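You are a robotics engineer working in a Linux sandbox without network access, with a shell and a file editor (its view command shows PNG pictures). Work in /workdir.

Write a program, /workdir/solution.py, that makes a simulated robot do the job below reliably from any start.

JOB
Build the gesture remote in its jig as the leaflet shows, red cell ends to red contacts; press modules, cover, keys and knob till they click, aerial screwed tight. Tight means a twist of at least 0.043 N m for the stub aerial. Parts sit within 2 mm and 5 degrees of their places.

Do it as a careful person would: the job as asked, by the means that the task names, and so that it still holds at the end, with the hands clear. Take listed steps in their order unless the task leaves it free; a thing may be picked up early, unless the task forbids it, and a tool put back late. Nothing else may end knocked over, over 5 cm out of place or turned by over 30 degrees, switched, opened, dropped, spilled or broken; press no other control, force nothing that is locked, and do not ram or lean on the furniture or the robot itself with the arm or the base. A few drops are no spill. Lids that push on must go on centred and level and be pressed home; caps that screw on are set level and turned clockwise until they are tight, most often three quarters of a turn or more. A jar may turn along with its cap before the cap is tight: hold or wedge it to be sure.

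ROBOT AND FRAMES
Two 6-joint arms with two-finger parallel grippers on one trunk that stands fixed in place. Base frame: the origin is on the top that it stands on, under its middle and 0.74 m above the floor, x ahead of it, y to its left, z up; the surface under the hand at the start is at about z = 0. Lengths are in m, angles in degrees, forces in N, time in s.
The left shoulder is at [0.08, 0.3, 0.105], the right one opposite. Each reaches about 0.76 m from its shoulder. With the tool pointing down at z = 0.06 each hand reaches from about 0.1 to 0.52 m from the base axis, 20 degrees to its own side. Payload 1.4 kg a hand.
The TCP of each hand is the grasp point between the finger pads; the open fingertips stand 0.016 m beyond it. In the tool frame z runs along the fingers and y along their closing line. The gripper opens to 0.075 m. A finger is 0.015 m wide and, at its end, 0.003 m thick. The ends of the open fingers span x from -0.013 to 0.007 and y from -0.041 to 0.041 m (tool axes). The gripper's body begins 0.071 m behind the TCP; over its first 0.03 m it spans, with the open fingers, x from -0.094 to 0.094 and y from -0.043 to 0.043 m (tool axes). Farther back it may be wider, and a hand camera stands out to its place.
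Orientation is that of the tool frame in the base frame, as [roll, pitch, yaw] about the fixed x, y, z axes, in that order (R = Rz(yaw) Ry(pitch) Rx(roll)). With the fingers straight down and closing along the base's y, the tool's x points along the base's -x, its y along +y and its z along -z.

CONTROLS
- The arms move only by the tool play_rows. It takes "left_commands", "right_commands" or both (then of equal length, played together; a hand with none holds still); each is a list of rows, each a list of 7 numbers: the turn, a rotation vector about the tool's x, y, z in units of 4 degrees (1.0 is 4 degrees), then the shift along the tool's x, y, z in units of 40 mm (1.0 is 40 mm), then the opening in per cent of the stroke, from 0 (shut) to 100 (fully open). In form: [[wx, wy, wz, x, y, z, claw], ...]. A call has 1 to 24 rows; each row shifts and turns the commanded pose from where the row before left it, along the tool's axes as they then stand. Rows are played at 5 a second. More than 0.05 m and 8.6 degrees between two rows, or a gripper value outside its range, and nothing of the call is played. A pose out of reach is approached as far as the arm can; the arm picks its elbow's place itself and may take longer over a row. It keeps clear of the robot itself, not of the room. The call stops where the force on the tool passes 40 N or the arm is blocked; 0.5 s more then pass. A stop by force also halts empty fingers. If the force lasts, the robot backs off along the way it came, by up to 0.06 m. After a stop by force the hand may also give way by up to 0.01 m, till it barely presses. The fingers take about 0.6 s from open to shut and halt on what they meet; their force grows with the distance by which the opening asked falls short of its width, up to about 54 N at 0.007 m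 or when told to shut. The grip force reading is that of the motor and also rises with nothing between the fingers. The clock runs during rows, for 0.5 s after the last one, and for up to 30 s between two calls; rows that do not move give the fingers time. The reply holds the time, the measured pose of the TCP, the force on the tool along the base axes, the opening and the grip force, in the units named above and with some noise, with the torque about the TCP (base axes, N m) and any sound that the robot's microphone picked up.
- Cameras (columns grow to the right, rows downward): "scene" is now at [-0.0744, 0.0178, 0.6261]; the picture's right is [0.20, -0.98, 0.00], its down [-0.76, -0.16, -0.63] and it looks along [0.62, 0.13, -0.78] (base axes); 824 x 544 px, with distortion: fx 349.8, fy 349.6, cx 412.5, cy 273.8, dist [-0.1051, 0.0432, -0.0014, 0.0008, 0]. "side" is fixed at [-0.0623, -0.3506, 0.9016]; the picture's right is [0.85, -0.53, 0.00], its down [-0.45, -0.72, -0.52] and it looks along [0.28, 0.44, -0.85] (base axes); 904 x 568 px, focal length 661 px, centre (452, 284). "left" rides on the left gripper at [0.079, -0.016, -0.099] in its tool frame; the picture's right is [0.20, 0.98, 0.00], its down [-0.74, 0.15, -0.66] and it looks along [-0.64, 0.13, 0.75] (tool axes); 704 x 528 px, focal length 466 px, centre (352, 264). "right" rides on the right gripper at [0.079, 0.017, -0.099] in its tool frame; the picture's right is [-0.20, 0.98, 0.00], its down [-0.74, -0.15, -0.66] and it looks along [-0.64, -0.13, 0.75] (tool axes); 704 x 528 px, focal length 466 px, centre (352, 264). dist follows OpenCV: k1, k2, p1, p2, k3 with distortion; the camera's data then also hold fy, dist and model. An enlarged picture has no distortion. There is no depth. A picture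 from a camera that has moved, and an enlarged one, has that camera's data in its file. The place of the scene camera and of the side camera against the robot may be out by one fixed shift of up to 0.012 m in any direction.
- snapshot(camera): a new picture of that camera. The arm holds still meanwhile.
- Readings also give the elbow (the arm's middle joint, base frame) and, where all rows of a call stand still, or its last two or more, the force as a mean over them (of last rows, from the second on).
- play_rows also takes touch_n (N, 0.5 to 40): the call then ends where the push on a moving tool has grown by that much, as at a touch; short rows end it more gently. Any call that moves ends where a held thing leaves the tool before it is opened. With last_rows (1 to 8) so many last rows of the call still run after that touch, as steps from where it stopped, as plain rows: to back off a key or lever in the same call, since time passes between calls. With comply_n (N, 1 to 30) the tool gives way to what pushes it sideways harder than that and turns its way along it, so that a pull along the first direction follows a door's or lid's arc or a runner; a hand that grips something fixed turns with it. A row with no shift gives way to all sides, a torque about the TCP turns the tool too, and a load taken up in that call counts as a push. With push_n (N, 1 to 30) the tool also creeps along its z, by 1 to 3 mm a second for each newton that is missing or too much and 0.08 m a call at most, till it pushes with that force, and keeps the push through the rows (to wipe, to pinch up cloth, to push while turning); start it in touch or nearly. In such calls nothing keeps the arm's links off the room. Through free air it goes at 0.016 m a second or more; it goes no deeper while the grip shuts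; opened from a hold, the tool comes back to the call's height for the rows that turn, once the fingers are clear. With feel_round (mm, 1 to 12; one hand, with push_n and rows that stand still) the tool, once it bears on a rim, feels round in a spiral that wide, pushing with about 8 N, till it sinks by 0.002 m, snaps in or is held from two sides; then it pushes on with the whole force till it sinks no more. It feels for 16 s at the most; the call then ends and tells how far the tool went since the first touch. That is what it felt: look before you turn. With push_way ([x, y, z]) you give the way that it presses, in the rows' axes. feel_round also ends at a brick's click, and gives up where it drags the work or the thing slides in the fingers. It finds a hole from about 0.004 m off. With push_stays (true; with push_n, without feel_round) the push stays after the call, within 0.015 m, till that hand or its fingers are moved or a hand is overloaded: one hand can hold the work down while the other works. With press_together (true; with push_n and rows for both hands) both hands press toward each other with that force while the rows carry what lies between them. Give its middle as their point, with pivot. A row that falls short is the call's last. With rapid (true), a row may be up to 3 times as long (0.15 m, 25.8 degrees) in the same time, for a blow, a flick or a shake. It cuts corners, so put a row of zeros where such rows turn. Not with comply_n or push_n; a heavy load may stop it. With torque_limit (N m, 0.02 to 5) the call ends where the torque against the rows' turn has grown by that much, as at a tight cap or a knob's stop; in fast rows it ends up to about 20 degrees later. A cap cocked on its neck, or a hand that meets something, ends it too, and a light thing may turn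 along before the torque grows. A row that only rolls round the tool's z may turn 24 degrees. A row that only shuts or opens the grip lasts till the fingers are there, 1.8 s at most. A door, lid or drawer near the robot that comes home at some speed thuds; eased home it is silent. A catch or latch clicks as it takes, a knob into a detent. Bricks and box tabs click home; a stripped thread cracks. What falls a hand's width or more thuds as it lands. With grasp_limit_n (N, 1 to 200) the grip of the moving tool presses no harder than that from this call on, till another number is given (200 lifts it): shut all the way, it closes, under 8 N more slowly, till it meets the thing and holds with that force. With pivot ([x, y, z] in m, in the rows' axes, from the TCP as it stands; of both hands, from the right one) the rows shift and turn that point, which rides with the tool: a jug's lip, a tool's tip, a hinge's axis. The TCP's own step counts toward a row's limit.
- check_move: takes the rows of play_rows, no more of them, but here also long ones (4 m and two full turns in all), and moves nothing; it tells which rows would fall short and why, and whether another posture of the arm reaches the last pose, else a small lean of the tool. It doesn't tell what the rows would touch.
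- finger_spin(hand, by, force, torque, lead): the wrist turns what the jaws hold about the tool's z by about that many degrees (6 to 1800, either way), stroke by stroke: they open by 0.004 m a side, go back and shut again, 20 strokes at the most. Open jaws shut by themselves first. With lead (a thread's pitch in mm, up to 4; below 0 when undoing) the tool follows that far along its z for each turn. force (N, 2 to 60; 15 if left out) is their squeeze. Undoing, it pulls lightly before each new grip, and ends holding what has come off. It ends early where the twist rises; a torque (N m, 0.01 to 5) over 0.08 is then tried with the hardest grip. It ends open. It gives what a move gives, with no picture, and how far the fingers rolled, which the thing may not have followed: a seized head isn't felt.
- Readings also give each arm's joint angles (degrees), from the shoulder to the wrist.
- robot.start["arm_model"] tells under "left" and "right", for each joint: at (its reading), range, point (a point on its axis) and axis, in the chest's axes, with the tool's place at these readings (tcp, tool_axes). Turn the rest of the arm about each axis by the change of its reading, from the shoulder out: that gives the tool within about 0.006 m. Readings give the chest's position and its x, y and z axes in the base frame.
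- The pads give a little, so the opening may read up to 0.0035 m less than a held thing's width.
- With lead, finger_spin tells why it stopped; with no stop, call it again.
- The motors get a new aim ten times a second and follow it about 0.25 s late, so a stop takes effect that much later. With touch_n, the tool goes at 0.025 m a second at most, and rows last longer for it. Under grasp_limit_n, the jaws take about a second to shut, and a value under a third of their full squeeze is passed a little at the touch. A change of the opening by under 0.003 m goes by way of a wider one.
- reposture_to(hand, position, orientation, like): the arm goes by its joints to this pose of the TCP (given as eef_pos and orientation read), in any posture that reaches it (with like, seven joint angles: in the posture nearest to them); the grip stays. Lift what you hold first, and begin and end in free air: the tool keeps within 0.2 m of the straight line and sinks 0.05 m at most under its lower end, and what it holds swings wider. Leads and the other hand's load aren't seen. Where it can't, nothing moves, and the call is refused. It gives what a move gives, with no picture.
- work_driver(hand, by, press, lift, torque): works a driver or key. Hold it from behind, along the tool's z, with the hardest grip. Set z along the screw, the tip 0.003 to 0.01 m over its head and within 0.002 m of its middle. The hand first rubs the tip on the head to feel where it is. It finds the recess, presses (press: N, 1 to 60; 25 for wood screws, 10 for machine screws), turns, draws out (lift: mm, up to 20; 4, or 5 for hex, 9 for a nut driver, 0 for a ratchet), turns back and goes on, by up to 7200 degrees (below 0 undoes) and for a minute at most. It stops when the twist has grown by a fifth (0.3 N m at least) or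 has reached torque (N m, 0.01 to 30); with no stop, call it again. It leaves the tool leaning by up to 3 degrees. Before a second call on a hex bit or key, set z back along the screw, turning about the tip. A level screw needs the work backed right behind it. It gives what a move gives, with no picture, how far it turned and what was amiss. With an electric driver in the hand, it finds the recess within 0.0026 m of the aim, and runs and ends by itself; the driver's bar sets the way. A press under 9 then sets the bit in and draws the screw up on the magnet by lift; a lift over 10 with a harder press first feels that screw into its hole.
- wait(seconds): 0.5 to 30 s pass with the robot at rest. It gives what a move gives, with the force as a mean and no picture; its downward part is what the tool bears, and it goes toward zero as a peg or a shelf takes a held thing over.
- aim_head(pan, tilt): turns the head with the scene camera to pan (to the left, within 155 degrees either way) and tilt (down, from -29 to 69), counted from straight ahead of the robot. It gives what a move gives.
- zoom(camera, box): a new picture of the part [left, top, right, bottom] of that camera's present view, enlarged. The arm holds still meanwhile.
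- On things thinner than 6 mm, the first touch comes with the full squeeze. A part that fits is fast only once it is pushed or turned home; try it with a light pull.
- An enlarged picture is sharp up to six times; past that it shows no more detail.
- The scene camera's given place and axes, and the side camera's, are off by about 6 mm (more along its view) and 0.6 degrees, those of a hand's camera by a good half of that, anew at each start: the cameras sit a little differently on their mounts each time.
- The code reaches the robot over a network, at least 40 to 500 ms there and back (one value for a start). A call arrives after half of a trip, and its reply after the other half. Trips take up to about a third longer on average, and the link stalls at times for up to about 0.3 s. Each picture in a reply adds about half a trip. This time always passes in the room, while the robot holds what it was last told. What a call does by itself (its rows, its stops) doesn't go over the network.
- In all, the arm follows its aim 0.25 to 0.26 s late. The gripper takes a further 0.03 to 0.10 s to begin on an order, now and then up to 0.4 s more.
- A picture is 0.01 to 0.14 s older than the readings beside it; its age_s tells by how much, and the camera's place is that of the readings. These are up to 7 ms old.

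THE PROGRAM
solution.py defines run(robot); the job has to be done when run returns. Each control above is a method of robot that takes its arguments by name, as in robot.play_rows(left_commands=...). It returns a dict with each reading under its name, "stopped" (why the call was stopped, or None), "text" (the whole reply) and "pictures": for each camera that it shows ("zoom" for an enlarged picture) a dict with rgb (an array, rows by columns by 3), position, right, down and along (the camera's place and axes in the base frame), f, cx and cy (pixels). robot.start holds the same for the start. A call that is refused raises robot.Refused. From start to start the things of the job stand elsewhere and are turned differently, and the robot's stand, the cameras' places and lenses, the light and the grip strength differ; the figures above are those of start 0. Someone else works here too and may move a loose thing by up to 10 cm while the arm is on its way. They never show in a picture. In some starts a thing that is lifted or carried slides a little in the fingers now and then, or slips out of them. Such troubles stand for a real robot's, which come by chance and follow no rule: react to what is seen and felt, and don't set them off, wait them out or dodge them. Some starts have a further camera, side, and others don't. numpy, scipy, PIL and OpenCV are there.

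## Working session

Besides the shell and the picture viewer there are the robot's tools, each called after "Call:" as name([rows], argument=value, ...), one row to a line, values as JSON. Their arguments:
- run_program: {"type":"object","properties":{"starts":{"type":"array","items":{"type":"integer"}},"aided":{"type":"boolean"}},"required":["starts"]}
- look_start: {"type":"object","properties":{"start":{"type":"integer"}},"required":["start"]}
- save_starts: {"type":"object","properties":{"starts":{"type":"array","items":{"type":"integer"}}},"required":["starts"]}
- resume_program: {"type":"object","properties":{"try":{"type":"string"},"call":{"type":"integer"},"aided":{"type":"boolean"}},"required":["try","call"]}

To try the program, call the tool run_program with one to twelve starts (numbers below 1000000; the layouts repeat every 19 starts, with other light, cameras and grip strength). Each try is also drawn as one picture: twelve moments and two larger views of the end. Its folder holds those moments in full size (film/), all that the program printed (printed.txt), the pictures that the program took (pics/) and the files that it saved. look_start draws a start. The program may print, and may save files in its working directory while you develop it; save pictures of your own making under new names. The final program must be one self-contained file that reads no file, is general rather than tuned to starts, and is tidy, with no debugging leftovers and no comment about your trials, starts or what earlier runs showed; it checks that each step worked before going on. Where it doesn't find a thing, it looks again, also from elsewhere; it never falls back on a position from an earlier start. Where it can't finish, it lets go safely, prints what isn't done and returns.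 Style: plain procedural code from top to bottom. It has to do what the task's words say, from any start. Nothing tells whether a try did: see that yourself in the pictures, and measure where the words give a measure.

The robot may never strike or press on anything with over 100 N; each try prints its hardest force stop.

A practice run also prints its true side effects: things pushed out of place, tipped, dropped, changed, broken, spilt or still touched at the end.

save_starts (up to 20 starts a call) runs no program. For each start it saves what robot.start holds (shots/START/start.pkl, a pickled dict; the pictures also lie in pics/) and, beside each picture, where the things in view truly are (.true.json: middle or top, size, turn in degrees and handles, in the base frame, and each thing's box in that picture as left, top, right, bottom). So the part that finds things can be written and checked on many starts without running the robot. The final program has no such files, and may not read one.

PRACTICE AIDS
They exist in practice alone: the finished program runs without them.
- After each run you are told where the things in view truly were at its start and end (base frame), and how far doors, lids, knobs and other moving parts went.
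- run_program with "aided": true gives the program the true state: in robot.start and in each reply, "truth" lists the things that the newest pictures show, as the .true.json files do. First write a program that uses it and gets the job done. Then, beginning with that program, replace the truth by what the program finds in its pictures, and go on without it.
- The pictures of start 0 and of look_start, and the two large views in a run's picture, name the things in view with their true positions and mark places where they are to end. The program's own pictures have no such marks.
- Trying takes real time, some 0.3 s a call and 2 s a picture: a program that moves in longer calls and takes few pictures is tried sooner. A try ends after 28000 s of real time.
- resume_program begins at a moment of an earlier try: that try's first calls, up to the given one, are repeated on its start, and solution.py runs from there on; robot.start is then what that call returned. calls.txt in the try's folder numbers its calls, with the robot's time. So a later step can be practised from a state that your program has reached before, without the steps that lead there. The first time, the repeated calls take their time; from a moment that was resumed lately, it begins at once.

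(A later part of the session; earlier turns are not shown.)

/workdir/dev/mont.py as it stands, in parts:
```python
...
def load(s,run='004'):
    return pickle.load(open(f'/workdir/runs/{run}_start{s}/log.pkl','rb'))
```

```bash
cd /workdir; cat src/*.py
```

```text
DARKNESS = 14.0
COLOURS = {
    'mat': (98, 130, 114), 'wood': (200, 160, 118), 'rim': (130, 95, 55), 'jig': (190, 160, 105),
    'tray': (200, 198, 195), 'black': (32, 32, 34), 'red': (185, 40, 40), 'board': (20, 100, 55),
    'grey': (150, 150, 150), 'brass': (170, 130, 40), 'cover': (58, 60, 66), 'hole': (12, 14, 14), 'finger': (45, 43, 42),
    'orange': (215, 100, 25), 'yellow': (220, 175, 35), 'green': (40, 140, 60), 'blue': (40, 85, 185),
    'purple': (115, 55, 165), 'white': (215, 212, 205), 'steel': (175, 175, 175), 'any': (np.nan,) * 3,
}
# ---------------------------------------------------------------- poses

MM = 0.001
UP = np.array([0.0, 0.0, 1.0])


def unit(v):
    return v / (np.linalg.norm(v, axis=-1, keepdims=True) + 1e-12)


def rotation(vector):
    return cv2.Rodrigues(np.asarray(vector, float).reshape(3, 1))[0]


def rotation_vector(R):
    return Rotation.from_matrix(R).as_rotvec()


def turn(axis, degrees):
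    return rotation(unit(np.asarray(axis, float)) * np.radians(degrees))


def turn_between(a, b):
    """The shortest turn that takes direction a to direction b."""
    axis = np.cross(a, b)
    if np.linalg.norm(axis) < 1e-9:
        axis = np.cross(a, [0.31, 0.77, 0.56])
    return turn(axis, angle_between(a, b))


def angle_between(a, b):
    return float(np.degrees(np.arccos(np.clip(unit(np.asarray(a, float)) @ unit(np.asarray(b, float)), -1, 1))))


def pose(position=(0, 0, 0), R=np.eye(3)):
    T = np.eye(4)
    T[:3, :3] = R
    T[:3, 3] = position
    return T


def inverse(T):
    return pose(-T[:3, :3].T @ T[:3, 3], T[:3, :3].T)


def carry(T, points):
    return np.asarray(points) @ T[:3, :3].T + T[:3, 3]


def shifted(T, shift):
    return pose(T[:3, 3] + shift, T[:3, :3])


def nudged(T, step, about=None):
    """T shifted by step[:3] and turned by step[3:] about a point, both in the outer frame's axes."""
    about = T[:3, 3] if about is None else about
    R = rotation(step[3:])
    return pose(about + R @ (T[:3, 3] - about) + step[:3], R @ T[:3, :3])


def difference(A, B):
    """The step that takes pose B to pose A."""
    return np.r_[A[:3, 3] - B[:3, 3], rotation_vector(A[:3, :3] @ B[:3, :3].T)]


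def heading(direction):
    return float(np.degrees(np.arctan2(direction[1], direction[0])))


# ---------------------------------------------------------------- shapes, built from convex solids given in mm

def box(colour, x, y, z0, z1, wide, deep):
    ring = np.array([[-1, -1], [1, -1], [1, 1], [-1, 1]]) * [wide / 2, deep / 2] + [x, y]
    return colour, np.c_[ring, [z0] * 4], np.c_[ring, [z1] * 4]


def cone(colour, x, y, z0, z1, across, across_top=None, sides=16):
    a = (np.arange(sides) + 0.5) * 2 * np.pi / sides
    ring = np.c_[np.cos(a), np.sin(a)] / (1 + np.cos(np.pi / sides))
    return (colour, np.c_[ring * across + [x, y], [z0] * sides],
            np.c_[ring * (across_top or across) + [x, y], [z1] * sides])


def walls(colour, x, y, z0, z1, wide, deep, thick):
    return ([box(colour, x, y + s * (deep - thick) / 2, z0, z1, wide, thick) for s in (-1, 1)]
            + [box(colour, x + s * (wide - thick) / 2, y, z0, z1, thick, deep - 2 * thick) for s in (-1, 1)])


def make_shape(solids):
    """Corners, face planes and edges of a list of solids."""
    corners, planes, edges, faces, owner, first, rings = [], [], [], [], [], [], []
    for index, (_, low, high) in enumerate(solids):
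        n, c0, f0 = len(low), len(corners), len(planes)
        points = np.vstack([low, high]) * MM
        i, j = np.arange(n), (np.arange(n) + 1) % n
        normals = np.vstack([np.cross(points[j] - points[i] + points[n + j] - points[n + i], points[n + i] - points[i]),
                             np.cross(points[1] - points[0], points[2] - points[1]),
                             np.cross(points[n + 1] - points[n], points[n + 2] - points[n + 1])])
        anchors = np.vstack([points[:n], points[0], points[n]])
        normals = unit(normals * 1e6)
        normals *= np.sign(np.sum(normals * (anchors - points.mean(0)), 1))[:, None]
        corners += list(points)
        planes += list(np.c_[normals, np.sum(normals * anchors, 1)])
        edges += list(c0 + np.r_[np.c_[i, j], np.c_[n + i, n + j], np.c_[j, n + j]])
        faces += list(f0 + np.r_[np.c_[i, [n] * n], np.c_[i, [n + 1] * n], np.c_[i, j]])
        owner += [index] * (n + 2)
        first.append(f0)
        rings.append(slice(c0, c0 + 2 * n))
    corners = np.array(corners)
    return {'corners': corners, 'planes': np.array(planes), 'edges': np.array(edges), 'faces': np.array(faces),
            'owner': np.array(owner), 'first': np.array(first), 'rings': rings, 'colours': [s[0] for s in solids],
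            'low': corners.min(0), 'high': corners.max(0)}


def cast_rays(shape, T, origin, directions):
    """Distance at which each ray first meets the shape (inf if never), and the face that it meets."""
    planes, first = shape['planes'].astype(np.float32), shape['first']
    slope = planes[:, :3] @ (directions @ T[:3, :3]).T.astype(np.float32)
    slope[np.abs(slope) < 1e-9] = 1e-9
    reach = (planes[:, 3] - planes[:, :3] @ carry(inverse(T), origin).astype(np.float32))[:, None] / slope
    entering = np.where(slope < 0, reach, -np.inf)
    leaving = np.where(slope > 0, reach, np.inf)
    distance, face = np.full(len(directions), np.inf), np.zeros(len(directions), int)
    for a, b in zip(first, np.r_[first[1:], len(planes)]):
        near = entering[a:b].max(0)
        hit = (near < leaving[a:b].min(0)) & (near > 0) & (near < distance)
        distance[hit] = near[hit]
        face[hit] = a + entering[a:b, hit].argmax(0)
    return distance, face


def clearance(shape, T, points):
    """About how far each point lies outside the shape; negative inside it."""
    heights = shape['planes'][:, :3] @ carry(inverse(T), points).T - shape['planes'][:, 3:]
    return np.maximum.reduceat(heights, shape['first'], axis=0).min(0)
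# ---------------------------------------------------------------- pictures, and fitting shapes to their edges

def make_view(picture, gain=(1.0, 1.0, 1.0)):
    """A picture with its camera's pose, free of distortion and colour cast."""
    rgb, f, cx, cy = picture['rgb'], picture['f'], picture['cx'] - 0.5, picture['cy'] - 0.5
    if picture.get('dist') is not None:
        lens = np.array([[f, 0, cx], [0, picture.get('fy', f), cy], [0, 0, 1]])
        rgb = cv2.undistort(rgb, lens, np.array(picture['dist'], float), None, np.array([[f, 0, cx], [0, f, cy], [0, 0, 1]]))
    axes = Rotation.from_matrix(np.c_[picture['right'], picture['down'], picture['along']]).as_matrix()
    return {'T': pose(picture['position'], axes), 'f': f, 'centre': np.array([cx, cy]), 'raw': rgb,
            'gain': np.array(gain, np.float32), 'size': np.array(rgb.shape[1::-1])}


def smooth_image(view, blur=0.7):
    return cv2.GaussianBlur(view['raw'].astype(np.float32), (0, 0), blur) * view['gain']


def project(view, points):
    local = carry(inverse(view['T']), points)
    return local[..., :2] / np.maximum(local[..., 2:], 1e-3) * view['f'] + view['centre']


def rays(view, pixels):
    flat = (np.asarray(pixels, float) - view['centre']) / view['f']
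    return unit(np.concatenate([flat, np.ones_like(flat[..., :1])], -1)) @ view['T'][:3, :3].T


def at_height(view, pixel, z):
    way, origin = rays(view, pixel), view['T'][:3, 3]
    return origin + way * ((z - origin[2]) / way[..., 2:])


def in_picture(view, pixels, margin=0):
    return np.all((pixels >= margin) & (pixels <= view['size'] - 1 - margin), -1)


def sample(image, pixels):
    flat = pixels.reshape(len(pixels), -1, 2).astype(np.float32)
    values = cv2.remap(image, flat, None, cv2.INTER_LINEAR, borderMode=cv2.BORDER_REPLICATE)
    return values.reshape(pixels.shape[:-1] + image.shape[2:])


def look_along(view, things, pixels):
    """What the things, given as (shape, pose), should show at the pixels: distance, which thing, face normal, colour."""
    origin, ways = view['T'][:3, 3], rays(view, pixels)
    distance, which = np.full(len(ways), np.inf), np.full(len(ways), -1)
    normal, colour = np.zeros((len(ways), 3)), np.full((len(ways), 3), np.nan)
    for index, (shape, T) in enumerate(things):
        middle = carry(T, (shape['low'] + shape['high']) / 2) - origin
        aside = np.linalg.norm(np.cross(ways, middle), axis=1)
        near = np.flatnonzero(aside < np.linalg.norm(shape['high'] - shape['low']) / 2)
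        if len(near):
            found, face = cast_rays(shape, T, origin, ways[near])
            nearer = found < distance[near]
            hit, face = near[nearer], face[nearer]
            distance[hit], which[hit] = found[nearer], index
            normal[hit] = shape['planes'][face, :3] @ T[:3, :3].T
            colour[hit] = np.array([COLOURS[name] for name in shape['colours']], float)[shape['owner'][face]]
    return distance, which, normal, colour * (0.76 + 0.24 * normal[:, 2:])


def visible_edges(view, shape, T, others=(), count=500):
    """Points on the edges of a shape that the view should show, with the colours to expect on both sides."""
    front = shape['planes'][:, :3] @ carry(inverse(T), view['T'][:3, 3]) > shape['planes'][:, 3]
    a, b = shape['faces'].T
    sharp = np.sum(shape['planes'][a, :3] * shape['planes'][b, :3], 1) < 0.8
    edges = shape['edges'][(front[a] != front[b]) | (front[a] & front[b] & sharp)]
    corners = carry(T, shape['corners'])
    ahead = (corners - view['T'][:3, 3]) @ view['T'][:3, 2] > 0.02
    edges = edges[ahead[edges].all(1)]
    if not len(edges):
        return None
    pixels = project(view, corners)
    spans = pixels[edges[:, 1]] - pixels[edges[:, 0]]
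    lengths = np.linalg.norm(spans, axis=1) + 1e-9
    ends = np.cumsum(lengths)
    stations = np.arange(1.0, ends[-1], max(2.5, ends[-1] / 20000))
    on = np.searchsorted(ends, stations)
    share = (1 - (ends[on] - stations) / lengths[on])[:, None]
    points = corners[edges[on, 0]] * (1 - share) + corners[edges[on, 1]] * share
    at = project(view, points)
    keep = np.flatnonzero(in_picture(view, at, 4))
    if len(keep) < 4:
        return None
    keep = keep[np.linspace(0, len(keep) - 1, min(len(keep), 2 * count)).astype(int)]
    on, share, points, at = on[keep], share[keep], points[keep], at[keep]
    across = unit(spans[on][:, ::-1] * [1, -1])
    seen = look_along(view, [(shape, T)] + list(others), np.r_[at - 0.6 * across, at + 0.6 * across])
    distance, which, normal, colour = [np.stack(np.split(x, 2)) for x in seen]
    depth = np.linalg.norm(points - view['T'][:3, 3], axis=1)
    slack = 0.0004 + 3 * depth / view['f']
    shown = ((which == 0) & (np.abs(distance - depth) < slack)).any(0) & (distance > depth - 2 * slack).all(0)
    tints = np.log(colour + DARKNESS)
    step = tints[1] - tints[0]
    plain = ~(np.linalg.norm(step, axis=1) > 0.35)
    distinct = (~plain | (np.sum(normal[0] * normal[1], 1) < 0.8) | (np.isnan(colour[0, :, 0]) != np.isnan(colour[1, :, 0]))
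                | ~(np.abs(distance[0] - np.minimum(distance[1], 9)) < 6 * slack))
    keep = shown & distinct
    if keep.sum() < 4:
        return None
    return {'points': carry(inverse(T), points[keep]), 'across': across[keep], 'plain': plain[keep],
            'before': colour[0, keep], 'after': colour[1, keep], 'edge': edges[on[keep]], 'share': share[keep]}


def hue_part(tints):
    return tints - tints.mean(-1, keepdims=True)


def edge_evidence(image, edges, pixels, reach):
    """For offsets across each edge: how steeply the picture changes there, and how well its two sides suit the edge."""
    across = edges['across'][:, None]
    offsets = np.arange(-reach - 3, reach + 4)[None, :, None]
    line = pixels[:, None] + offsets * across
    along = across[..., ::-1] * [1, -1]
    profile = (sample(image, line - along) + sample(image, line) + sample(image, line + along)) / 3
    change = profile[:, 4:-2] - profile[:, 2:-4]
    plain = edges['plain'][:, None]
    expected = unit(np.nan_to_num(edges['after'] - edges['before']))[:, None]
    steep = np.where(plain, np.linalg.norm(change, axis=2), np.sum(change * expected, 2))
    tints = np.log(profile + DARKNESS)
    before, after = tints[:, 1:-5], tints[:, 5:-1]
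    strength = np.linalg.norm(tints[:, 4:-2] - tints[:, 2:-4], axis=2)
    misfit = 0
    for got, want in ((before, edges['before']), (after, edges['after'])):
        want = hue_part(np.log(want + DARKNESS))[:, None]
        off = np.linalg.norm(hue_part(got) - want, axis=2) / (0.22 + 0.35 * np.linalg.norm(want, axis=2))
        misfit = misfit + np.nan_to_num(off) ** 2
    quality = strength ** 2 / (strength ** 2 + 0.12 ** 2) * (steep > 0) / (1 + misfit ** 2) * np.where(plain, 0.6, 1.0)
    return steep, quality


def edge_peaks(image, edges, pixels, reach):
    """The three likeliest offsets of each edge in the picture, in pixels, and their qualities."""
    steep, quality = edge_evidence(image, edges, pixels, reach + 1)
    left, mid, right = steep[:, :-2], steep[:, 1:-1], steep[:, 2:]
    peak = (mid > left) & (mid >= right)
    offset = np.arange(-reach, reach + 1) + np.clip(0.5 * (left - right) / np.minimum(left - 2 * mid + right, -1e-6), -0.5, 0.5)
    quality = quality[:, 1:-1] * peak * np.sqrt(np.clip(mid / (mid.max(1, keepdims=True) + 1e-6), 0, 1))
    best = np.argsort(-quality, axis=1)[:, :3]
    return np.take_along_axis(offset, best, 1), np.take_along_axis(quality, best, 1)


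def pixel_slopes(view, points, about):
    """How the pixels of the points move when these shift, and turn about a point."""
    local = carry(inverse(view['T']), points)
    slopes = np.zeros((len(points), 2, 3))
    slopes[:, 0, 0] = slopes[:, 1, 1] = 1
    slopes[:, :, 2] = -local[:, :2] / local[:, 2:]
    slopes = slopes * (view['f'] / local[:, 2])[:, None, None] @ view['T'][:3, :3].T
    return np.concatenate([slopes, np.cross((points - about)[:, None], slopes)], 2)


def coarse_align(view, shape, T, others, reach, twists=(0.0,)):
    """The pose of the shape, swung round the camera and about its upright, whose edges best meet the picture's."""
    edges = visible_edges(view, shape, T, others, 300)
    if edges is None:
        return T
    stride = max(1, int(round(reach / 14)))
    tints = np.log(smooth_image(view, 0.5 + 0.6 * stride) + DARKNESS)
    expected = unit(np.nan_to_num(np.log((edges['after'] + DARKNESS) / (edges['before'] + DARKNESS))))[:, None]
    steps = np.arange(-reach, reach + 1, stride)
    shifts = np.stack(np.meshgrid(steps, steps), -1).reshape(-1, 2)
    best = (-np.inf, T)
    for twist in twists:
        trial = nudged(T, np.r_[0, 0, 0, T[:3, 2] * np.radians(twist)])
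        pixels = project(view, carry(trial, edges['points']))
        spots, across = pixels[:, None] + shifts, edges['across'][:, None] * stride
        change = sample(tints, spots + across) - sample(tints, spots - across)
        gain = np.where(edges['plain'][:, None], 0.3 * np.linalg.norm(change, axis=2), np.sum(change * expected, 2))
        score = np.tanh(gain / 0.3).sum(0)
        if score.max() > best[0]:
            middle = pixels.mean(0)
            swing = turn_between(rays(view, middle), rays(view, middle + shifts[score.argmax()]))
            best = (score.max(), nudged(trial, np.r_[0, 0, 0, rotation_vector(swing)], view['T'][:3, 3]))
    return best[1]


def spread(shift, angle):
    """The weights of a guess at a pose that may be off by so many mm and degrees, along and about x, y and z."""
    return np.diag(np.r_[np.ones(3) * shift * MM, np.radians(np.ones(3) * angle)] ** -2.0)


def fit_edges(views, shape, T, others=(), guess=None, weights=None, reaches=(10, 5, 3), count=400):
    """Move a shape till its edges lie on those in the views.

    Gives the pose, the share of the expected edges that were met, and the weights of the result.
    """
    guess = T if guess is None else guess
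    weights = spread(30, 30) if weights is None else weights
    images = [smooth_image(view) for view in views]
    share, total = 0.0, weights
    for reach in reaches:
        found = []
        for view, image in zip(views, images):
            edges = visible_edges(view, shape, T, list(others) + view.get('in front', []), count)
            if edges is not None:
                pixels = project(view, carry(T, edges['points']))
                found.append((view, edges, pixels) + edge_peaks(image, edges, pixels, reach))
        if not found:
            return T, 0.0, weights
        for width in np.linspace(0.7, 0.35, 4) * reach:
            total, pull, met, wanted = weights.copy(), weights @ difference(guess, T), 0.0, 0.0
            for view, edges, pixels, offsets, qualities in found:
                points = carry(T, edges['points'])
                gaps = offsets - np.sum((project(view, points) - pixels) * edges['across'], 1)[:, None]
                votes = qualities * np.exp(-0.5 * (gaps / width) ** 2)
                pick = votes.argmax(1)[:, None]
                gap, vote = np.take_along_axis(gaps, pick, 1)[:, 0], np.take_along_axis(votes, pick, 1)[:, 0]
                slopes = np.einsum('ni,nij->nj', edges['across'], pixel_slopes(view, points, T[:3, 3]))
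                trust = vote * min(1.0, 60 / len(vote)) / max(0.8, 0.5 * width) ** 2 * view.get('trust', 1.0)
                total += slopes.T @ (slopes * trust[:, None])
                pull += slopes.T @ (gap * trust)
                met += vote.sum()
                wanted += np.where(edges['plain'], 0.6, 1.0).sum()
            T = nudged(T, np.linalg.solve(total, pull))
            share = met / wanted
    return T, share, total
```

```bash
cd /workdir; cat solution.py dev/kin.py dev/core.py dev/mont.py dev/models.py dev/ba.py
```

```text
import time, os, sys, pickle
sys.path.insert(0,'/workdir/dev')
from kin import *
import cv2
def tool(p,yaw,pitch=0,roll=0):
    # yaw: direction in which the camera looks (tool -x); pitch>0: fingers point that way
    return T_of(p,rv([0,0,np.radians(yaw)])@rv([0,-np.radians(pitch),0])@rv([np.radians(roll),0,0])@np.diag([-1,1,-1.]))
def run(robot):
    H=['left','right']; A={h:Arm(robot.start,h) for h in H}; C={}; Q={}; G={h:100 for h in H}; log=[]; st={'r':robot.start}
    for h in H:
        C[h]=tool([0.36,0.3 if h=='left' else -0.3,0.14],0); Q[h]=A[h].ik(C[h],A[h].at)
        robot.reposture_to(hand=h,position=list(C[h][:3,3]),orientation=[180,0,180])
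    def goq(h,q):
        if (q<A[h].rng[:,0]).any() or (q>A[h].rng[:,1]).any() : print('range',h,np.degrees(q).round()); return False
        n=1
        while True:
            Ts=[C[h]]+[A[h].fk(Q[h]+(q-Q[h])*k/n) for k in range(1,n+1)]
            rows=[row(a,b,G[h]) for a,b in zip(Ts,Ts[1:])]
            if max(np.linalg.norm(r[:3]) for r in rows)<2 and max(np.linalg.norm(r[3:6]) for r in rows)<1: break
            n+=1
        rows+=[[0]*6+[G[h]]]*3
        for i in range(0,len(rows),24): r=robot.play_rows(**{h+'_commands':rows[i:i+24]})
        C[h]=Ts[-1];Q[h]=q; st['r']=r
        e=np.linalg.norm(pose(r,h)[:3,3]-C[h][:3,3])
        if r['stopped'] or e>0.008: print(h,e,r['stopped'],[k for k in r if 'reach' in k])
        return True
    def go(h,T):
        q=A[h].ik(T,A[h].at)
        if np.abs(A[h].fk(q)-T).max()>1e-4: print('noik',h,T[:3,3]); return False
        return goq(h,q)
    def keep(tag,cam,r):
        p=dict(r['pictures'].get('zoom') or r['pictures'][cam]); p['rgb']=cv2.imencode('.png',p['rgb'])[1]
        log.append(dict(tag=tag,cam=cam,pic=p,r={k:v for k,v in st['r'].items() if k not in('pictures',)},Q=dict(Q),truth=r.get('truth'))); return p
    def snap(tag,cam): return keep(tag,cam,robot.snapshot(camera=cam))
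    def zoom(tag,cam,P,k):
        p=V[cam]; d=np.array(P)-p['position']; x,y=d@p['right']/(d@p['along']),d@p['down']/(d@p['along'])
        if 'dist' in p: s=1+p['dist'][0]*(x*x+y*y)+p['dist'][1]*(x*x+y*y)**2; x*=s;y*=s
        u,v=p['cx']+p['f']*x,p['cy']+p['f']*y; h,w={'scene':(544,824),'side':(568,904)}.get(cam,(528,704))
        u=np.clip(u,w/k/2,w-w/k/2); v=np.clip(v,h/k/2,h-h/k/2)
        keep(tag,cam,robot.zoom(camera=cam,box=[int(u-w/k/2),int(v-h/k/2),int(u+w/k/2),int(v+h/k/2)]))
    V=dict(robot.start['pictures']); truth=robot.start['truth']
    b=[t for t in truth if t['name']=='main board'][0]['centre']; jy=b[1]-0.215
    if abs(b[0]-0.315)<0.01: jy=0.01
    jx=0.35 if b[0]>0.42 or b[0]<0.33 else 0.30
    for cam in ('scene','side'):
        zoom('tray',cam,[jx,jy,0.03],6 if cam=='scene' else 5)
        zoom('aerial',cam,[jx-0.06,jy+0.33,0.05],6)
        for t in truth:
            if t['name'] in ('main board','remote cover') or 'module' in t['name'] or t['tilt']>20: zoom(t['name'],cam,t['centre'],6 if t['size'][0]<0.1 else 5)
    # fingers
    for g in (100,20,0):
        for h in H:
            G[h]=g; goq(h,Q[h]); snap(f'fingers{g}',h)
    for h in H: G[h]=100
    rng=np.random.default_rng(0)
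    for h,s in (('left',1),('right',-1)):
        home=Q[h].copy(); base=np.array([0.06,0.3*s])
        if np.hypot(jx-0.06,jy-0.3*s)<0.5:
          for yaw,pitch,roll,dx,dy,z in [(0,0,0,0,0,.11),(0,-15,0,-.03,0,.13),(0,15,0,-.04,0,.10),(-45,0,0,0,0,.1),(-90,0,0,0,0,.1),(-135,5,0,0,0,.1),(45,0,0,0,0,.1),(0,0,15,0,0,.1),(0,0,-15,0,0,.1),(-45,30,0,0,0,.1),(0,0,0,-.06,0.04,.11),(0,0,0,0,0,.11)]:
            if go(h,tool([jx+dx,jy+s*(0.03+dy),z],yaw*s,pitch,roll*s)): snap('tray',h)
        for t in truth:
            c=np.array(t['centre']); d=c[:2]-base; r=np.linalg.norm(d)
            if s*c[1]<0 or r<0.17 or r>0.5: continue
            big=t['size'][0]>0.1
            if big or 'module' in t['name'] or t['tilt']>60 or t['name'] in('buzzer','speed knob','red key cap'):
                az=np.degrees(np.arctan2(d[1],d[0]))
                for dyaw in ((-70,0,70) if big else (-50,40)):
                    T=tool([0,0,0],az+dyaw,15 if r>0.42 else 0)
                    T[:3,3]=c+[0,0,0.075]+T[:3,0]*(0.0 if not big else 0.01)
                    if go(h,T):
                        V[h]=snap(t['name'],h)
                        if not big: zoom(t['name']+' z',h,c,3)
        # show the hand to the scene camera
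        for yaw,pitch in ((0,0),(-90,0),(-90,70),(-45,45)):
            if go(h,tool([0.27,0.05*s,0.13],yaw*s,pitch)):
                zoom('hand','scene',(C[h]@[0,0,-0.04,1])[:3],3.5);zoom('hand','side',(C[h]@[0,0,-0.04,1])[:3],4)
        goq(h,home)
    pickle.dump(dict(log=log,start={k:v for k,v in robot.start.items() if k!='pictures'}),open('log.pkl','wb'))
import numpy as np
from scipy.spatial.transform import Rotation as Rot
J=[0,1,3,4,5,6]
def T_of(p,R):
    T=np.eye(4);T[:3,:3]=R;T[:3,3]=p;return T
def rv(v): return Rot.from_rotvec(v).as_matrix()
def inv(T):
    return T_of(-T[:3,:3].T@T[:3,3],T[:3,:3].T)
def pose(r,h):
    return T_of(r[h+'_eef_pos'],Rot.from_euler('xyz',r[h+'_orientation'],degrees=True).as_matrix())
class Arm:
    def __init__(s,start,h):
        m=start['arm_model'][h]
        s.at=np.radians(np.array(m['at'])[J]); s.rng=np.radians(np.array(m['range'])[J])
        c=np.array([0,0,0.105])
        s.pt=np.array(m['point'])[J]+c; a=np.array(m['axis'])[J]; s.ax=a/np.linalg.norm(a,axis=1)[:,None]
        s.T0=T_of(np.array(m['tcp'])+c,Rot.from_matrix(np.array(m['tool_axes']).T).as_matrix())
    def fk(s,q,jac=False):
        T=np.eye(4);P=[];A=[]
        for i in range(6):
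            P.append(T[:3,:3]@s.pt[i]+T[:3,3]);A.append(T[:3,:3]@s.ax[i])
            R=rv(s.ax[i]*(q[i]-s.at[i]));T=T@T_of(s.pt[i]-R@s.pt[i],R)
        T=T@s.T0
        if not jac: return T
        P=np.array(P);A=np.array(A)
        return T,np.vstack([np.cross(A,T[:3,3]-P).T,A.T])
    def ik(s,T,q):
        q=np.array(q,float)
        for _ in range(50):
            F,Jm=s.fk(q,True)
            e=np.r_[T[:3,3]-F[:3,3],Rot.from_matrix(T[:3,:3]@F[:3,:3].T).as_rotvec()]
            if np.abs(e).max()<1e-7: break
            d=np.linalg.solve(Jm.T@Jm+1e-6*np.eye(6),Jm.T@e)
            q+=d*min(1,0.3/np.abs(d).max())
        return q
def row(A,B,g):
    D=inv(A)@B
    return [float(x) for x in np.r_[np.degrees(Rot.from_matrix(D[:3,:3]).as_rotvec())/4,D[:3,3]/0.04,g]]
import sys,os; sys.path.insert(0,'/workdir/dev')
import numpy as np, cv2, pickle, json, time, glob
from scipy.spatial.transform import Rotation
from mont import *
np.set_printoptions(precision=2,suppress=True,linewidth=200)
for _f in sorted(glob.glob('/workdir/src/*.py')):
    exec(compile(open(_f).read(),_f,'exec'))
def V(l,gain=(1,1,1)):
    p=dict(l['pic']); p['rgb']=dec(p); return make_view(p,gain)
def overlay(view,things,others=(),k=1,crop=None,gain=0.75,col=(0,255,255)):
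    im=np.clip(view['raw']*view['gain'],0,255); im=(255*(im/255.)**gain).astype(np.uint8)
    im=cv2.resize(im,None,fx=k,fy=k,interpolation=cv2.INTER_CUBIC); allp=[]
    for i,(sh,T) in enumerate(things):
        e=visible_edges(view,sh,T,list(others)+[t for j,t in enumerate(things) if j!=i]+view.get('in front',[]),1500)
        if e is None: continue
        P=(project(view,carry(T,e['points']))+.5)*k-.5; allp.append(P)
        for p,pl in zip(P,e['plain']): 
            x,y=np.round(p).astype(int); im[y:y+1+(k>2),x:x+1+(k>2)]=(255,0,255) if pl else col
    if crop and allp:
        P=np.vstack(allp); c=(P.min(0)+P.max(0))/2; h=max(np.ptp(P,axis=0))/2*crop
        im=cv2.getRectSubPix(im,(int(2*h),int(2*h)),tuple(map(float,c)))
    return im
import cv2, numpy as np, pickle
def dec(p):
    return cv2.imdecode(p['rgb'],1) if p['rgb'].ndim<3 else p['rgb']
def mont(ims,fn='/tmp/a.png',cols=3,w=500,labels=None,gain=1.0):
    h=max(int(im.shape[0]*w/im.shape[1]) for im in ims)
    rows=(len(ims)+cols-1)//cols
    W=np.zeros((rows*h,cols*w,3),np.uint8)
    for i,im in enumerate(ims):
        im=cv2.resize(im,(w,int(im.shape[0]*w/im.shape[1])),interpolation=cv2.INTER_AREA if w<im.shape[1] else cv2.INTER_CUBIC)
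        if gain!=1: im=(255*(im/255.)**gain).astype(np.uint8)
        im=np.ascontiguousarray(im)
        if labels: cv2.putText(im,str(labels[i]),(3,14),0,0.45,(255,255,0),1)
        W[(i//cols)*h:(i//cols)*h+im.shape[0],(i%cols)*w:(i%cols+1)*w]=im
    cv2.imwrite(fn,W[...,::-1])
def load(s,run='004'):
    return pickle.load(open(f'/workdir/runs/{run}_start{s}/log.pkl','rb'))
from core import *
P0=dict(tw=168,td=104,th=20,tt=3,fl=2.5,jw=186,jd=122,jh=8,jt=8,ph=22,pd=7,px=68,py=36,pmx=40,pmy=41,qd=10,qy=-20,pind=4,pinh=28,
 cx=27.5,cy=27,ch=15,ct=3,cw=16,kx=20,ky=9.5,kh=10,kw=6,kt=3,plx=11,
 bt=1.6,k0=-8,kp=30,ky0=-3,ky1=-31.5,sw=12,sh=9,sd=8,s2=20,s3d=4.4,s3=26,nx=-60,ny=-18,nw=14,nh=8,nd=8,n2=20,n3d=5,n3=29,ax=68,ay=34,ad=8,a2=22,a3d=5.5,a3=28,
 hy=31,hh=6,hd=5,h1x=-44,h1w=12,h2w=30,h3x=42,h3w=16,h3y=32,h1y=32,bzx=-33,bzy=-19,bzw=6,c1x=-48,c1y=4,c1w=14,c1d=9,c2x=-28,c2y=6,c2w=7,c2d=5,ch1=3,hole=5.5,
 vh=26,vw=60,vd=36,vt=3,vy=31,vhole=10,vwx=46,vwy=24,vpl=2.5)
def tray(p):
    g=type('G',(),p)
    s=[box('tray',0,0,0,g.fl,g.tw-2*g.tt,g.td-2*g.tt)]+walls('tray',0,0,0,g.th,g.tw,g.td,g.tt)+walls('jig',0,0,0,g.jh,g.jw,g.jd,g.jt)
    s+=[cone('tray',x,y,g.fl,g.ph,g.pd,sides=12) for x,y in [(g.px,g.py),(-g.px,-g.py),(g.pmx,0),(-g.pmx,0),(0,g.pmy),(0,-g.pmy)]]
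    for x,y in [(-g.px,g.py),(g.px,g.qy)]: s+=[cone('tray',x,y,g.fl,g.ph,g.qd,sides=12),cone('tray',x,y,g.ph,g.pinh,g.pind,sides=12)]
    for i,e in ((1,1),(0,-1),(-1,1)):
        for k in (1,-1):
            s+=[box('red' if k==e else 'black',k*g.cx,i*g.cy,g.fl,g.ch,g.ct,g.cw)]+[box('tray',k*g.kx,i*g.cy+j*g.ky,g.fl,g.kh,g.kw,g.kt) for j in (1,-1)]
        s+=[box('red',e*g.plx,i*g.cy,g.fl,g.fl+.1,6.4,1.2),box('red',e*g.plx,i*g.cy,g.fl,g.fl+.1,1.2,6.4)]
    return s
def board(p):
    g=type('G',(),p)
    s=[box('board',0,0,0,g.bt,152,88)]+[cone('any',x,y,g.bt,g.bt+.05,g.hole,sides=12) for x,y in [(-g.px,g.py),(g.px,g.qy)]]
    for i in range(3):
        for y in (g.ky0,g.ky1):
            x=g.k0+i*g.kp; s+=[box('black',x,y,g.bt,g.sh,g.sw,g.sw),cone('grey',x,y,g.sh,g.s2,g.sd,sides=12),cone('grey',x,y,g.s2,g.s3,g.s3d,sides=12)]
    s+=[box('any',g.nx,g.ny,g.bt,g.nh,g.nw,g.nw),cone('any',g.nx,g.ny,g.nh,g.n2,g.nd,sides=12),cone('any',g.nx,g.ny,g.n2,g.n3,g.n3d,sides=12)]
    s+=[cone('any',g.ax,g.ay,g.bt,g.a2,g.ad,sides=12),cone('brass',g.ax,g.ay,g.a2,g.a3,g.a3d,sides=12)]
    s+=[box('black',g.h1x,g.h1y,g.bt,g.hh,g.h1w,g.hd),box('black',0,g.hy,g.bt,g.hh,g.h2w,g.hd),box('black',g.h3x,g.h3y,g.bt,g.hh,g.h3w,g.hd),box('black',g.bzx,g.bzy,g.bt,g.hh,g.bzw,g.bzw)]
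    s+=[box('black',g.c1x,g.c1y,g.bt,g.ch1,g.c1w,g.c1d),box('black',g.c2x,g.c2y,g.bt,g.ch1,g.c2w,g.c2d)]
    return s
def cover(p):
    g=type('G',(),p)
    s=[box('cover',0,0,0,g.vh,168,104)]+walls('cover',0,g.vy,g.vh,36,g.vw,g.vd,g.vt)
    s+=[cone('any',x,y,g.vh,g.vh+.05,g.vhole) for x,y in [(g.k0+i*g.kp,y) for i in range(3) for y in (g.ky0,g.ky1)]+[(g.nx,g.ny),(g.ax,g.ay)]]
    s+=[box('any',0,g.vy,g.vh,g.vh+.05,g.vwx,g.vwy)]
    return s
GROUND=make_shape([box('wood',0,0,-30,0,3000,3000)])
MAT=make_shape([box('mat',0,0,-18,0,660,320)])
def yawpose(c,yaw): return pose(c,turn(UP,yaw))
def jig_of(truth):
    b=[t for t in truth if t['name']=='main board'][0]['centre']
    if abs(b[0]-0.315)<0.01: return yawpose([0.35,0.01,0.018],-90)
    return yawpose([b[0]-0.09,b[1]-0.215,0.018],-90)
from models import *
def corners_of(solids): return np.vstack([np.vstack([a,b]) for _,a,b in solids])*MM
def bundle(fn,p,names,obs,reaches=(8,6,5,4,3,3,2),psig=3.0,count=700):
    """obs: list of dict(view,pose key,others,args); poses: dict key->[T,guess,weights]"""
    obs,poses=obs; keys=list(poses); p=dict(p); p0=dict(p); n=len(names); N=n+6*len(keys)
    for o in obs: o.setdefault('img',smooth_image(o['view']))
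    for reach in reaches:
        H=np.zeros((N,N)); g=np.zeros(N); H[:n,:n]=np.eye(n)/psig**2; g[:n]=[(p0[k]-p[k])/psig**2 for k in names]; cache={}; sh_=[]
        for i,k in enumerate(keys):
            T,G,W=poses[k]; s=slice(n+6*i,n+6*i+6); H[s,s]+=W; g[s]+=W@difference(G,T)
        for o in obs:
            a=o.get('args',())
            if a not in cache:
                c0=corners_of(fn(p,*a)); cache[a]=(make_shape(fn(p,*a)),np.array([(corners_of(fn({**p,k:p[k]+.01},*a))-c0)/.01 for k in names]))
            sh,dC=cache[a]; T=poses[o['key']][0]; v=o['view']
            e=visible_edges(v,sh,T,o['others']+v.get('in front',[]),count)
            if e is None: continue
            X=carry(T,e['points']); px=project(v,X); r=max(2,int(reach*o.get('k',1))); off,q=edge_peaks(o['img'],e,px,r)
            votes=q*np.exp(-.5*(off/(.6*r))**2); k=votes.argmax(1)[:,None]; gap=np.take_along_axis(off,k,1)[:,0]; w=np.take_along_axis(votes,k,1)[:,0]
            o['share']=w.sum()/np.where(e['plain'],.6,1).sum(); sh_.append(o['share'])
            S=np.einsum('ni,nij->nj',e['across'],pixel_slopes(v,X,T[:3,3]))
            dX=(dC[:,e['edge'][:,0]]*(1-e['share'])+dC[:,e['edge'][:,1]]*e['share'])@T[:3,:3].T
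            Jm=np.c_[np.einsum('pnk,nk->np',dX,S[:,:3]),S]; i=keys.index(o['key']); idx=np.r_[0:n,n+6*i:n+6*i+6]
            w=w*0.3/o.get('k',1)**2
            H[np.ix_(idx,idx)]+=Jm.T@(Jm*w[:,None]); g[idx]+=Jm.T@(gap*w)
        d=np.linalg.solve(H,g)*1.3
        for j,k in enumerate(names): p[k]+=d[j]
        for i,k in enumerate(keys): poses[k][0]=nudged(poses[k][0],d[n+6*i:n+6*i+6])
    sd=np.sqrt(np.diag(np.linalg.inv(H))[:n])
    print('share %.2f'%np.mean(sh_),' '.join(f'{k}={p[k]:.2f}'+(f'(~{s:.1f})' if s>.25 else '') for k,s in zip(names,sd)))
    return p
GAIN=(0.92,1,1.2)
F0=dict(z0=16,z1=6,z2=-10,z3=-35,z4=-58,a0=6.5,a1=7,a2=8,a3=10,a4=12,b0=-5,b1=-14,b2=-28,b3=-48,b4=-75,t0=2.5,t1=4,t2=7,t3=16,t4=25,i0=0,i1=0,i2=0.3,i3=1.5,i4=2.5)
def fingers(p,w):
    s=[]
    for k in (1,-1):
        R=[np.array([[p[f'a{i}'],k*(w/2+p[f'i{i}']),p[f'z{i}']],[p[f'b{i}'],k*(w/2+p[f'i{i}']),p[f'z{i}']],[p[f'b{i}'],k*(w/2+p[f't{i}']),p[f'z{i}']],[p[f'a{i}'],k*(w/2+p[f't{i}']),p[f'z{i}']]],float) for i in range(5)]
        s+=[('finger',R[i+1],R[i]) for i in range(4)]
    return s
def toolpose(r,h): return pose(r[h+'_eef_pos'],Rotation.from_euler('xyz',r[h+'_orientation'],degrees=True).as_matrix())
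def hand_cover(l,v,grow=1.0):
    h=l['cam']
    if h in('left','right'):
        p=pickle.load(open('/workdir/dev/fing.pkl','rb')); T=toolpose(l['r'],h); w=l['r'][h+'_grip_width']*1000
        s=fingers(p,w)+[box('finger',-25,0,-75,-56,95,140)]
        sh=make_shape(s); T=coarse_align(v,make_shape(s[:-1]),T,[],20); T,_,_=fit_edges([v],make_shape(s[:-1]),T,weights=spread(3,1))
        v['in front']=[(sh,T)]
def truthpose(t):
    T=yawpose(t['centre'],t['yaw']); return shifted(T,[0,0,-t['size'][2]/2])
MATHUE={(2,'scene'):(.01,-.38),(2,'side'):(-.25,-.27),(2,'left'):(-.23,-.25),(2,'right'):(-.22,-.3),(3,'scene'):(-.27,-.25),(3,'side'):(-.29,-.24),(3,'left'):(-.22,-.26),(3,'right'):(-.24,-.3),
(7,'scene'):(-.21,-.2),(7,'side'):(-.24,-.2),(7,'left'):(-.23,-.19),(7,'right'):(-.22,-.22),(8,'scene'):(-.23,-.24),(8,'side'):(-.25,-.25),(8,'left'):(-.24,-.22),(8,'right'):(-.19,-.25)}
def gain_of(s,c): r,b=MATHUE[s,c]; return (np.exp(-.28-r),1,np.exp(-.13-b))
def colour_stats(obs,poses,shape_of,acc):
    for o in obs:
        v=o['view']; sh=shape_of(o); T=poses[o['key']][0]; px=project(v,carry(T,sh['corners'])); lo=np.maximum(px.min(0)-15,0); hi=np.minimum(px.max(0)+15,v['size']-1)
        g=np.stack(np.meshgrid(np.linspace(lo[0],hi[0],50),np.linspace(lo[1],hi[1],50)),-1).reshape(-1,2)
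        th=[(sh,T)]+o['others']+v.get('in front',[])
        d,w,n,c=look_along(v,th,g); c=c/(0.76+0.24*n[:,2:]); im=sample(smooth_image(v),g[:,None])[:,0]
        for name,col in COLOURS.items():
            for side,mm in (('top',n[:,2]>.7),('side',n[:,2]<.4)):
                m=(np.abs(c-col).max(1)<.01)&mm
                if m.sum()>12: acc.setdefault((name,side),[]).append(np.median(im[m],0))
def print_stats(acc):
    for k,a in sorted(acc.items()):
        a=np.array(a); h=hue_part(np.log(a+DARKNESS)); print(k,len(a),np.median(a,0).round(),'hue sd',h.std(0),'lum sd %.2f'%np.log(a+DARKNESS).mean(1).std())
```

```bash
cd /workdir; cat dev/t5.py; python -c "
import pickle
for f in ('P','fing'): print({k:round(float(v),2) for k,v in pickle.load(open(f'dev/{f}.pkl','rb')).items()})"; head -40 /tmp/all.txt; ls runs; ls shots; ls start0/pics
```

```text
from ba import *
def module(p,col,W,D,top):
    g=type('G',(),p)
    return walls('black',0,0,0,g.z0,g.sw,g.sd,g.st)+[box(col,0,0,g.z0,g.z1,W,D),box(col,0,0,g.z1,g.z2,g.bw,g.bd),box(top,g.tx,g.ty,g.z2,g.z3,g.tw,g.td)]
def buzzer(p):
    g=type('G',(),p); return walls('black',0,0,0,g.z0,g.sw,g.sw,g.st)+[cone('black',0,0,g.z0,g.z2,16,sides=24),cone('grey',0,0,g.z2,g.z2+.05,g.tw)]
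def cap(p,col,d):
    g=type('G',(),p); return [cone(col,0,0,0,g.z1,d,sides=24),cone(col,0,0,g.z1,g.z2,d,g.tw,sides=24),cone('any',0,0,-.05,0,g.sw)]
def cell(p):
    g=type('G',(),p); return [cone('black',0,0,0,g.z1,14,sides=24),cone('red',0,0,g.z1,g.z2,14,sides=24),cone('any',0,0,g.z2,g.z3,g.tw)]
M={'radio module':(lambda p:module(p,'red',26,18,'steel'),dict(z0=7,z1=8.2,z2=12.3,z3=13,sw=22,sd=10,st=2,bw=24,bd=16,tx=0,ty=0,tw=17,td=10)),
 'tilt module':(lambda p:module(p,'purple',22,18,'black'),dict(z0=7,z1=8.2,z2=11,z3=12,sw=18,sd=10,st=2,bw=20,bd=16,tx=0,ty=0,tw=6,td=6)),
 'screen module':(lambda p:module(p,'blue',50,28,'black'),dict(z0=7,z1=8.2,z2=13.5,z3=14,sw=36,sd=10,st=2,bw=47,bd=25,tx=0,ty=0,tw=42,td=20)),
 'buzzer':(buzzer,dict(z0=7,z2=14,sw=12.5,st=2,tw=3)),
 'speed knob':(lambda p:cap(p,'orange',24),dict(z1=15,z2=16.4,tw=21,sw=8)),
 'red key cap':(lambda p:cap(p,'red',16),dict(z1=11,z2=12,tw=14,sw=7)),
 'yellow key cap':(lambda p:cap(p,'yellow',16),dict(z1=11,z2=12,tw=14,sw=7)),
 'green key cap':(lambda p:cap(p,'green',16),dict(z1=11,z2=12,tw=14,sw=7)),
 'red-tipped cell':(cell,dict(z1=36,z2=49,z3=50,tw=5))}
ims=[];acc={}
for what,(fn,p) in M.items():
    obs=[];poses={}; sh=make_shape(fn(p))
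    for s in (2,3,7,8):
        D=load(s);L=D['log']; J=jig_of(D['start']['truth'])
        for i,l in enumerate(L):
            if l['tag'] in(what+' z',what) and l['pic']['f']>1000:
                v=V(l,gain_of(s,l['cam']))
                ts=[t for t in (l['truth'] or D['start']['truth']) if t['name']==what]
                if not ts: continue
                t=min(ts,key=lambda t:np.linalg.norm(project(v,t['centre'])-v['size']/2))
                oth=[(make_shape([box('mat' if t['centre'][2]>.02 else 'wood',0,0,-30,-8,3000,3000)]),np.eye(4))]; best=(0,)
                tl=t['tilt']; R0=turn(UP,t['yaw'])
                Rs=[R0@turn([0,1,0],90*k) for k in(1,-1)] if 'cell' in what else [R0] if tl==0 else [R0@turn([1,0,0],180)] if tl==180 else [R0@turn([1,0,0],k*tl) for k in(1,-1)] if 'module' in what else [turn(UP,a)@turn([1,0,0],90) for a in range(0,360,15)]
                for R in Rs:
                    G=pose(t['centre'],R)@pose([0,0,-(sh['high'][2])/2])
                    T=coarse_align(v,sh,G,oth,130 if l['cam'] in('left','right') else 70)
                    T,sc,_=fit_edges([v],sh,T,oth,weights=spread(8,4),reaches=(14,8,5,4))
                    if sc>best[0]: best=(sc,T)
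                if best[0]<0.3: continue
                T=best[1]; poses[s,i]=[T,T,spread(10,2)]; obs.append(dict(view=v,key=(s,i),others=oth,k=1.5))
    print(what,len(obs),end=' ')
    p=bundle(fn,p,list(p),(obs,poses),reaches=(8,7,6,5,4,3,3,3,2),psig=1); sh=make_shape(fn(p)); colour_stats(obs,poses,lambda o:sh,acc)
    H=[o for o in obs if o['view']['f']<1500]
    ims+=[overlay(o['view'],[(sh,poses[o['key']][0])],crop=1.15) for o in (H[:3]+H[-3:])[:6 if 'module' in what or what=='buzzer' else 1]]
print_stats(acc)
mont(ims,cols=6,w=260)
{'tw': 168.0, 'td': 104.0, 'th': 17.47, 'tt': 3.6, 'fl': 3.38, 'jw': 184.7, 'jd': 120.82, 'jh': 8.83, 'jt': 7.17, 'ph': 18.89, 'pd': 7.06, 'px': 68.04, 'py': 35.94, 'pmx': 39.86, 'pmy': 41.86, 'qd': 10.09, 'qy': -20.04, 'pind': 4.23, 'pinh': 25.04, 'cx': 27.06, 'cy': 27.9, 'ch': 14.66, 'ct': 2.92, 'cw': 15.88, 'kx': 19.93, 'ky': 8.85, 'kh': 10.45, 'kw': 5.98, 'kt': 3.3, 'plx': 10.92, 'bt': 1.6, 'k0': -8.0, 'kp': 30.04, 'ky0': -4.05, 'ky1': -33.07, 'sw': 11.91, 'sh': 10.9, 'sd': 8.09, 's2': 20.82, 's3d': 4.4, 's3': 27.16, 'nx': -60.15, 'ny': -20.06, 'nw': 13.99, 'nh': 9.56, 'nd': 8.28, 'n2': 20.8, 'n3d': 5.8, 'n3': 29.01, 'ax': 69.15, 'ay': 34.04, 'ad': 7.83, 'a2': 20.66, 'a3d': 4.55, 'a3': 28.59, 'hy': 28.27, 'hh': 7.37, 'hd': 3.62, 'h1x': -45.02, 'h1w': 11.64, 'h2w': 29.58, 'h3x': 42.88, 'h3w': 15.5, 'h3y': 30.36, 'h1y': 30.1, 'bzx': -33.33, 'bzy': -19.84, 'bzw': 6.03, 'c1x': -48.28, 'c1y': 4.35, 'c1w': 14.51, 'c1d': 9.39, 'c2x': -28.29, 'c2y': 6.42, 'c2w': 7.52, 'c2d': 5.27, 'ch1': 1.92, 'hole': 5.09, 'vh': 25.92, 'vw': 60.11, 'vd': 36.06, 'vt': 3.0, 'vy': 27.95, 'vhole': 10.08, 'vwx': 46.02, 'vwy': 21.81, 'vpl': 2.5}
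{'z0': 16.0, 'z1': 6.0, 'z2': -10.0, 'z3': -35.0, 'z4': -57.45, 'a0': 6.88, 'a1': 6.99, 'a2': 7.47, 'a3': 8.39, 'a4': 8.24, 'b0': -4.88, 'b1': -13.13, 'b2': -26.68, 'b3': -48.55, 'b4': -76.25, 't0': 1.84, 't1': 4.06, 't2': 6.24, 't3': 15.77, 't4': 24.68, 'i0': 0.0, 'i1': -0.3, 'i2': 0.39, 'i3': 1.42, 'i4': 2.9}
== start 0 [11.7, 50.9] [0.3999, 0.2968, 0.1209] [0.3989, -0.2971, 0.1308] [-0.0001, -0.0, 0.1053] {'scene': ((544, 824, 3), 350), 'right': ((528, 704, 3), 466), 'left': ((528, 704, 3), 466), 'side': ((568, 904, 3), 661)}
    blue key cap [0.161, -0.164, 0.006] [0.016, 0.016, 0.012] -3.0 0 
    buzzer [0.348, 0.417, 0.025] [0.016, 0.016, 0.014] 110.0 0 
    green key cap [0.145, 0.004, 0.006] [0.016, 0.016, 0.012] -137.0 0 
    main board [0.44, 0.375, 0.043] [0.152, 0.088, 0.03] -90.0 0 
    purple key cap [0.213, 0.234, 0.024] [0.016, 0.016, 0.012] -155.0 0 
    radio module [0.19, -0.113, 0.007] [0.026, 0.018, 0.013] 111.0 0 
    red key cap [0.262, 0.047, 0.024] [0.016, 0.016, 0.012] -23.0 0 
    red-tipped cell [0.148, 0.19, 0.007] [0.05, 0.014, 0.014] 166.0 0 
    red-tipped cell [0.213, 0.564, 0.007] [0.05, 0.014, 0.014] -173.0 104 
    red-tipped cell [0.273, 0.256, 0.025] [0.05, 0.014, 0.014] 97.0 0 
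    remote cover [0.403, -0.147, 0.036] [0.168, 0.104, 0.036] 0.0 0 
    screen module [0.483, 0.044, 0.025] [0.05, 0.028, 0.014] 98.0 0 
    speed knob [0.171, 0.235, 0.008] [0.024, 0.024, 0.016] 62.0 0 
    tilt module [0.229, -0.246, 0.006] [0.022, 0.018, 0.012] -22.0 0 
    white key cap [0.156, 0.121, 0.006] [0.016, 0.016, 0.012] 164.0 0 
    yellow key cap [0.211, -0.159, 0.024] [0.016, 0.016, 0.012] 48.0 0 
== start 1 [9.1, 52.5] [0.3994, 0.2963, 0.1309] [0.3993, -0.297, 0.1304] [0.0001, -0.0001, 0.105] {'scene': ((544, 824, 3), 402), 'right': ((528, 704, 3), 466), 'left': ((528, 704, 3), 466), 'side': ((568, 904, 3), 750)}
    blue key cap [0.175, -0.184, 0.006] [0.016, 0.016, 0.012] -20.0 0 
    buzzer [0.229, 0.323, 0.025] [0.016, 0.016, 0.014] -4.0 0 
    green key cap [0.311, -0.126, 0.024] [0.016, 0.016, 0.012] -85.0 0 
    main board [0.44, 0.275, 0.043] [0.152, 0.088, 0.03] -90.0 0 
    purple key cap [0.345, -0.11, 0.024] [0.016, 0.016, 0.012] 95.0 0 
    radio module [0.479, 0.004, 0.025] [0.026, 0.018, 0.013] -172.0 0 
    red key cap [0.215, -0.314, 0.006] [0.016, 0.016, 0.012] 6.0 0 
    red-tipped cell [0.154, -0.087, 0.007] [0.05, 0.014, 0.014] -113.0 0 
    red-tipped cell [0.26, 0.418, 0.017] [0.05, 0.014, 0.014] 109.0 45 
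    red-tipped cell [0.318, 0.38, 0.025] [0.05, 0.014, 0.014] 87.0 0 
    remote cover [0.44, -0.155, 0.036] [0.168, 0.104, 0.036] -90.0 0 
    screen module [0.349, -0.213, 0.025] [0.05, 0.028, 0.014] 124.0 0 
    speed knob [0.338, 0.222, 0.026] [0.024, 0.024, 0.016] -70.0 0 
    tilt module [0.383, -0.279, 0.024] [0.022, 0.018, 0.012] 122.0 0 
    white key cap [0.163, -0.261, 0.006] [0.016, 0.016, 0.012] 83.0 0 
    yellow key cap [0.174, -0.083, 0.008] [0.016, 0.016, 0.012] 174.0 90 
== start 2 [-3.8, 59.8] [0.3995, 0.2969, 0.1192] [0.3996, -0.2972, 0.1307] [-0.0002, 0.0, 0.105] {'scene': ((544, 824, 3), 362), 'right': ((528, 704, 3), 466), 'left': ((528, 704, 3), 466), 'side': ((568, 904, 3), 780)}
    blue key cap [0.496, -0.037, 0.024] [0.016, 0.016, 0.012] 69.0 0 
    buzzer [0.452, 0.126, 0.025] [0.016, 0.016, 0.014] 87.0 0 
    green key cap [0.234, -0.186, 0.024] [0.016, 0.016, 0.012] -158.0 0 
    main board [0.44, 0.225, 0.043] [0.152, 0.088, 0.03] -90.0 0 
    purple key cap [0.345, -0.377, 0.006] [0.016, 0.016, 0.012] -144.0 0 
002_start8
003_start1
003_start5
003_start8
004_start2
004_start3
004_start7
004_start8
0
1
10
11
12
13
14
15
16
17
18
2
3
4
5
6
7
8
9
000_left.json
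000_left.png
000_right.json
000_right.png
000_scene.json
000_scene.png
000_side.json
000_side.png
```

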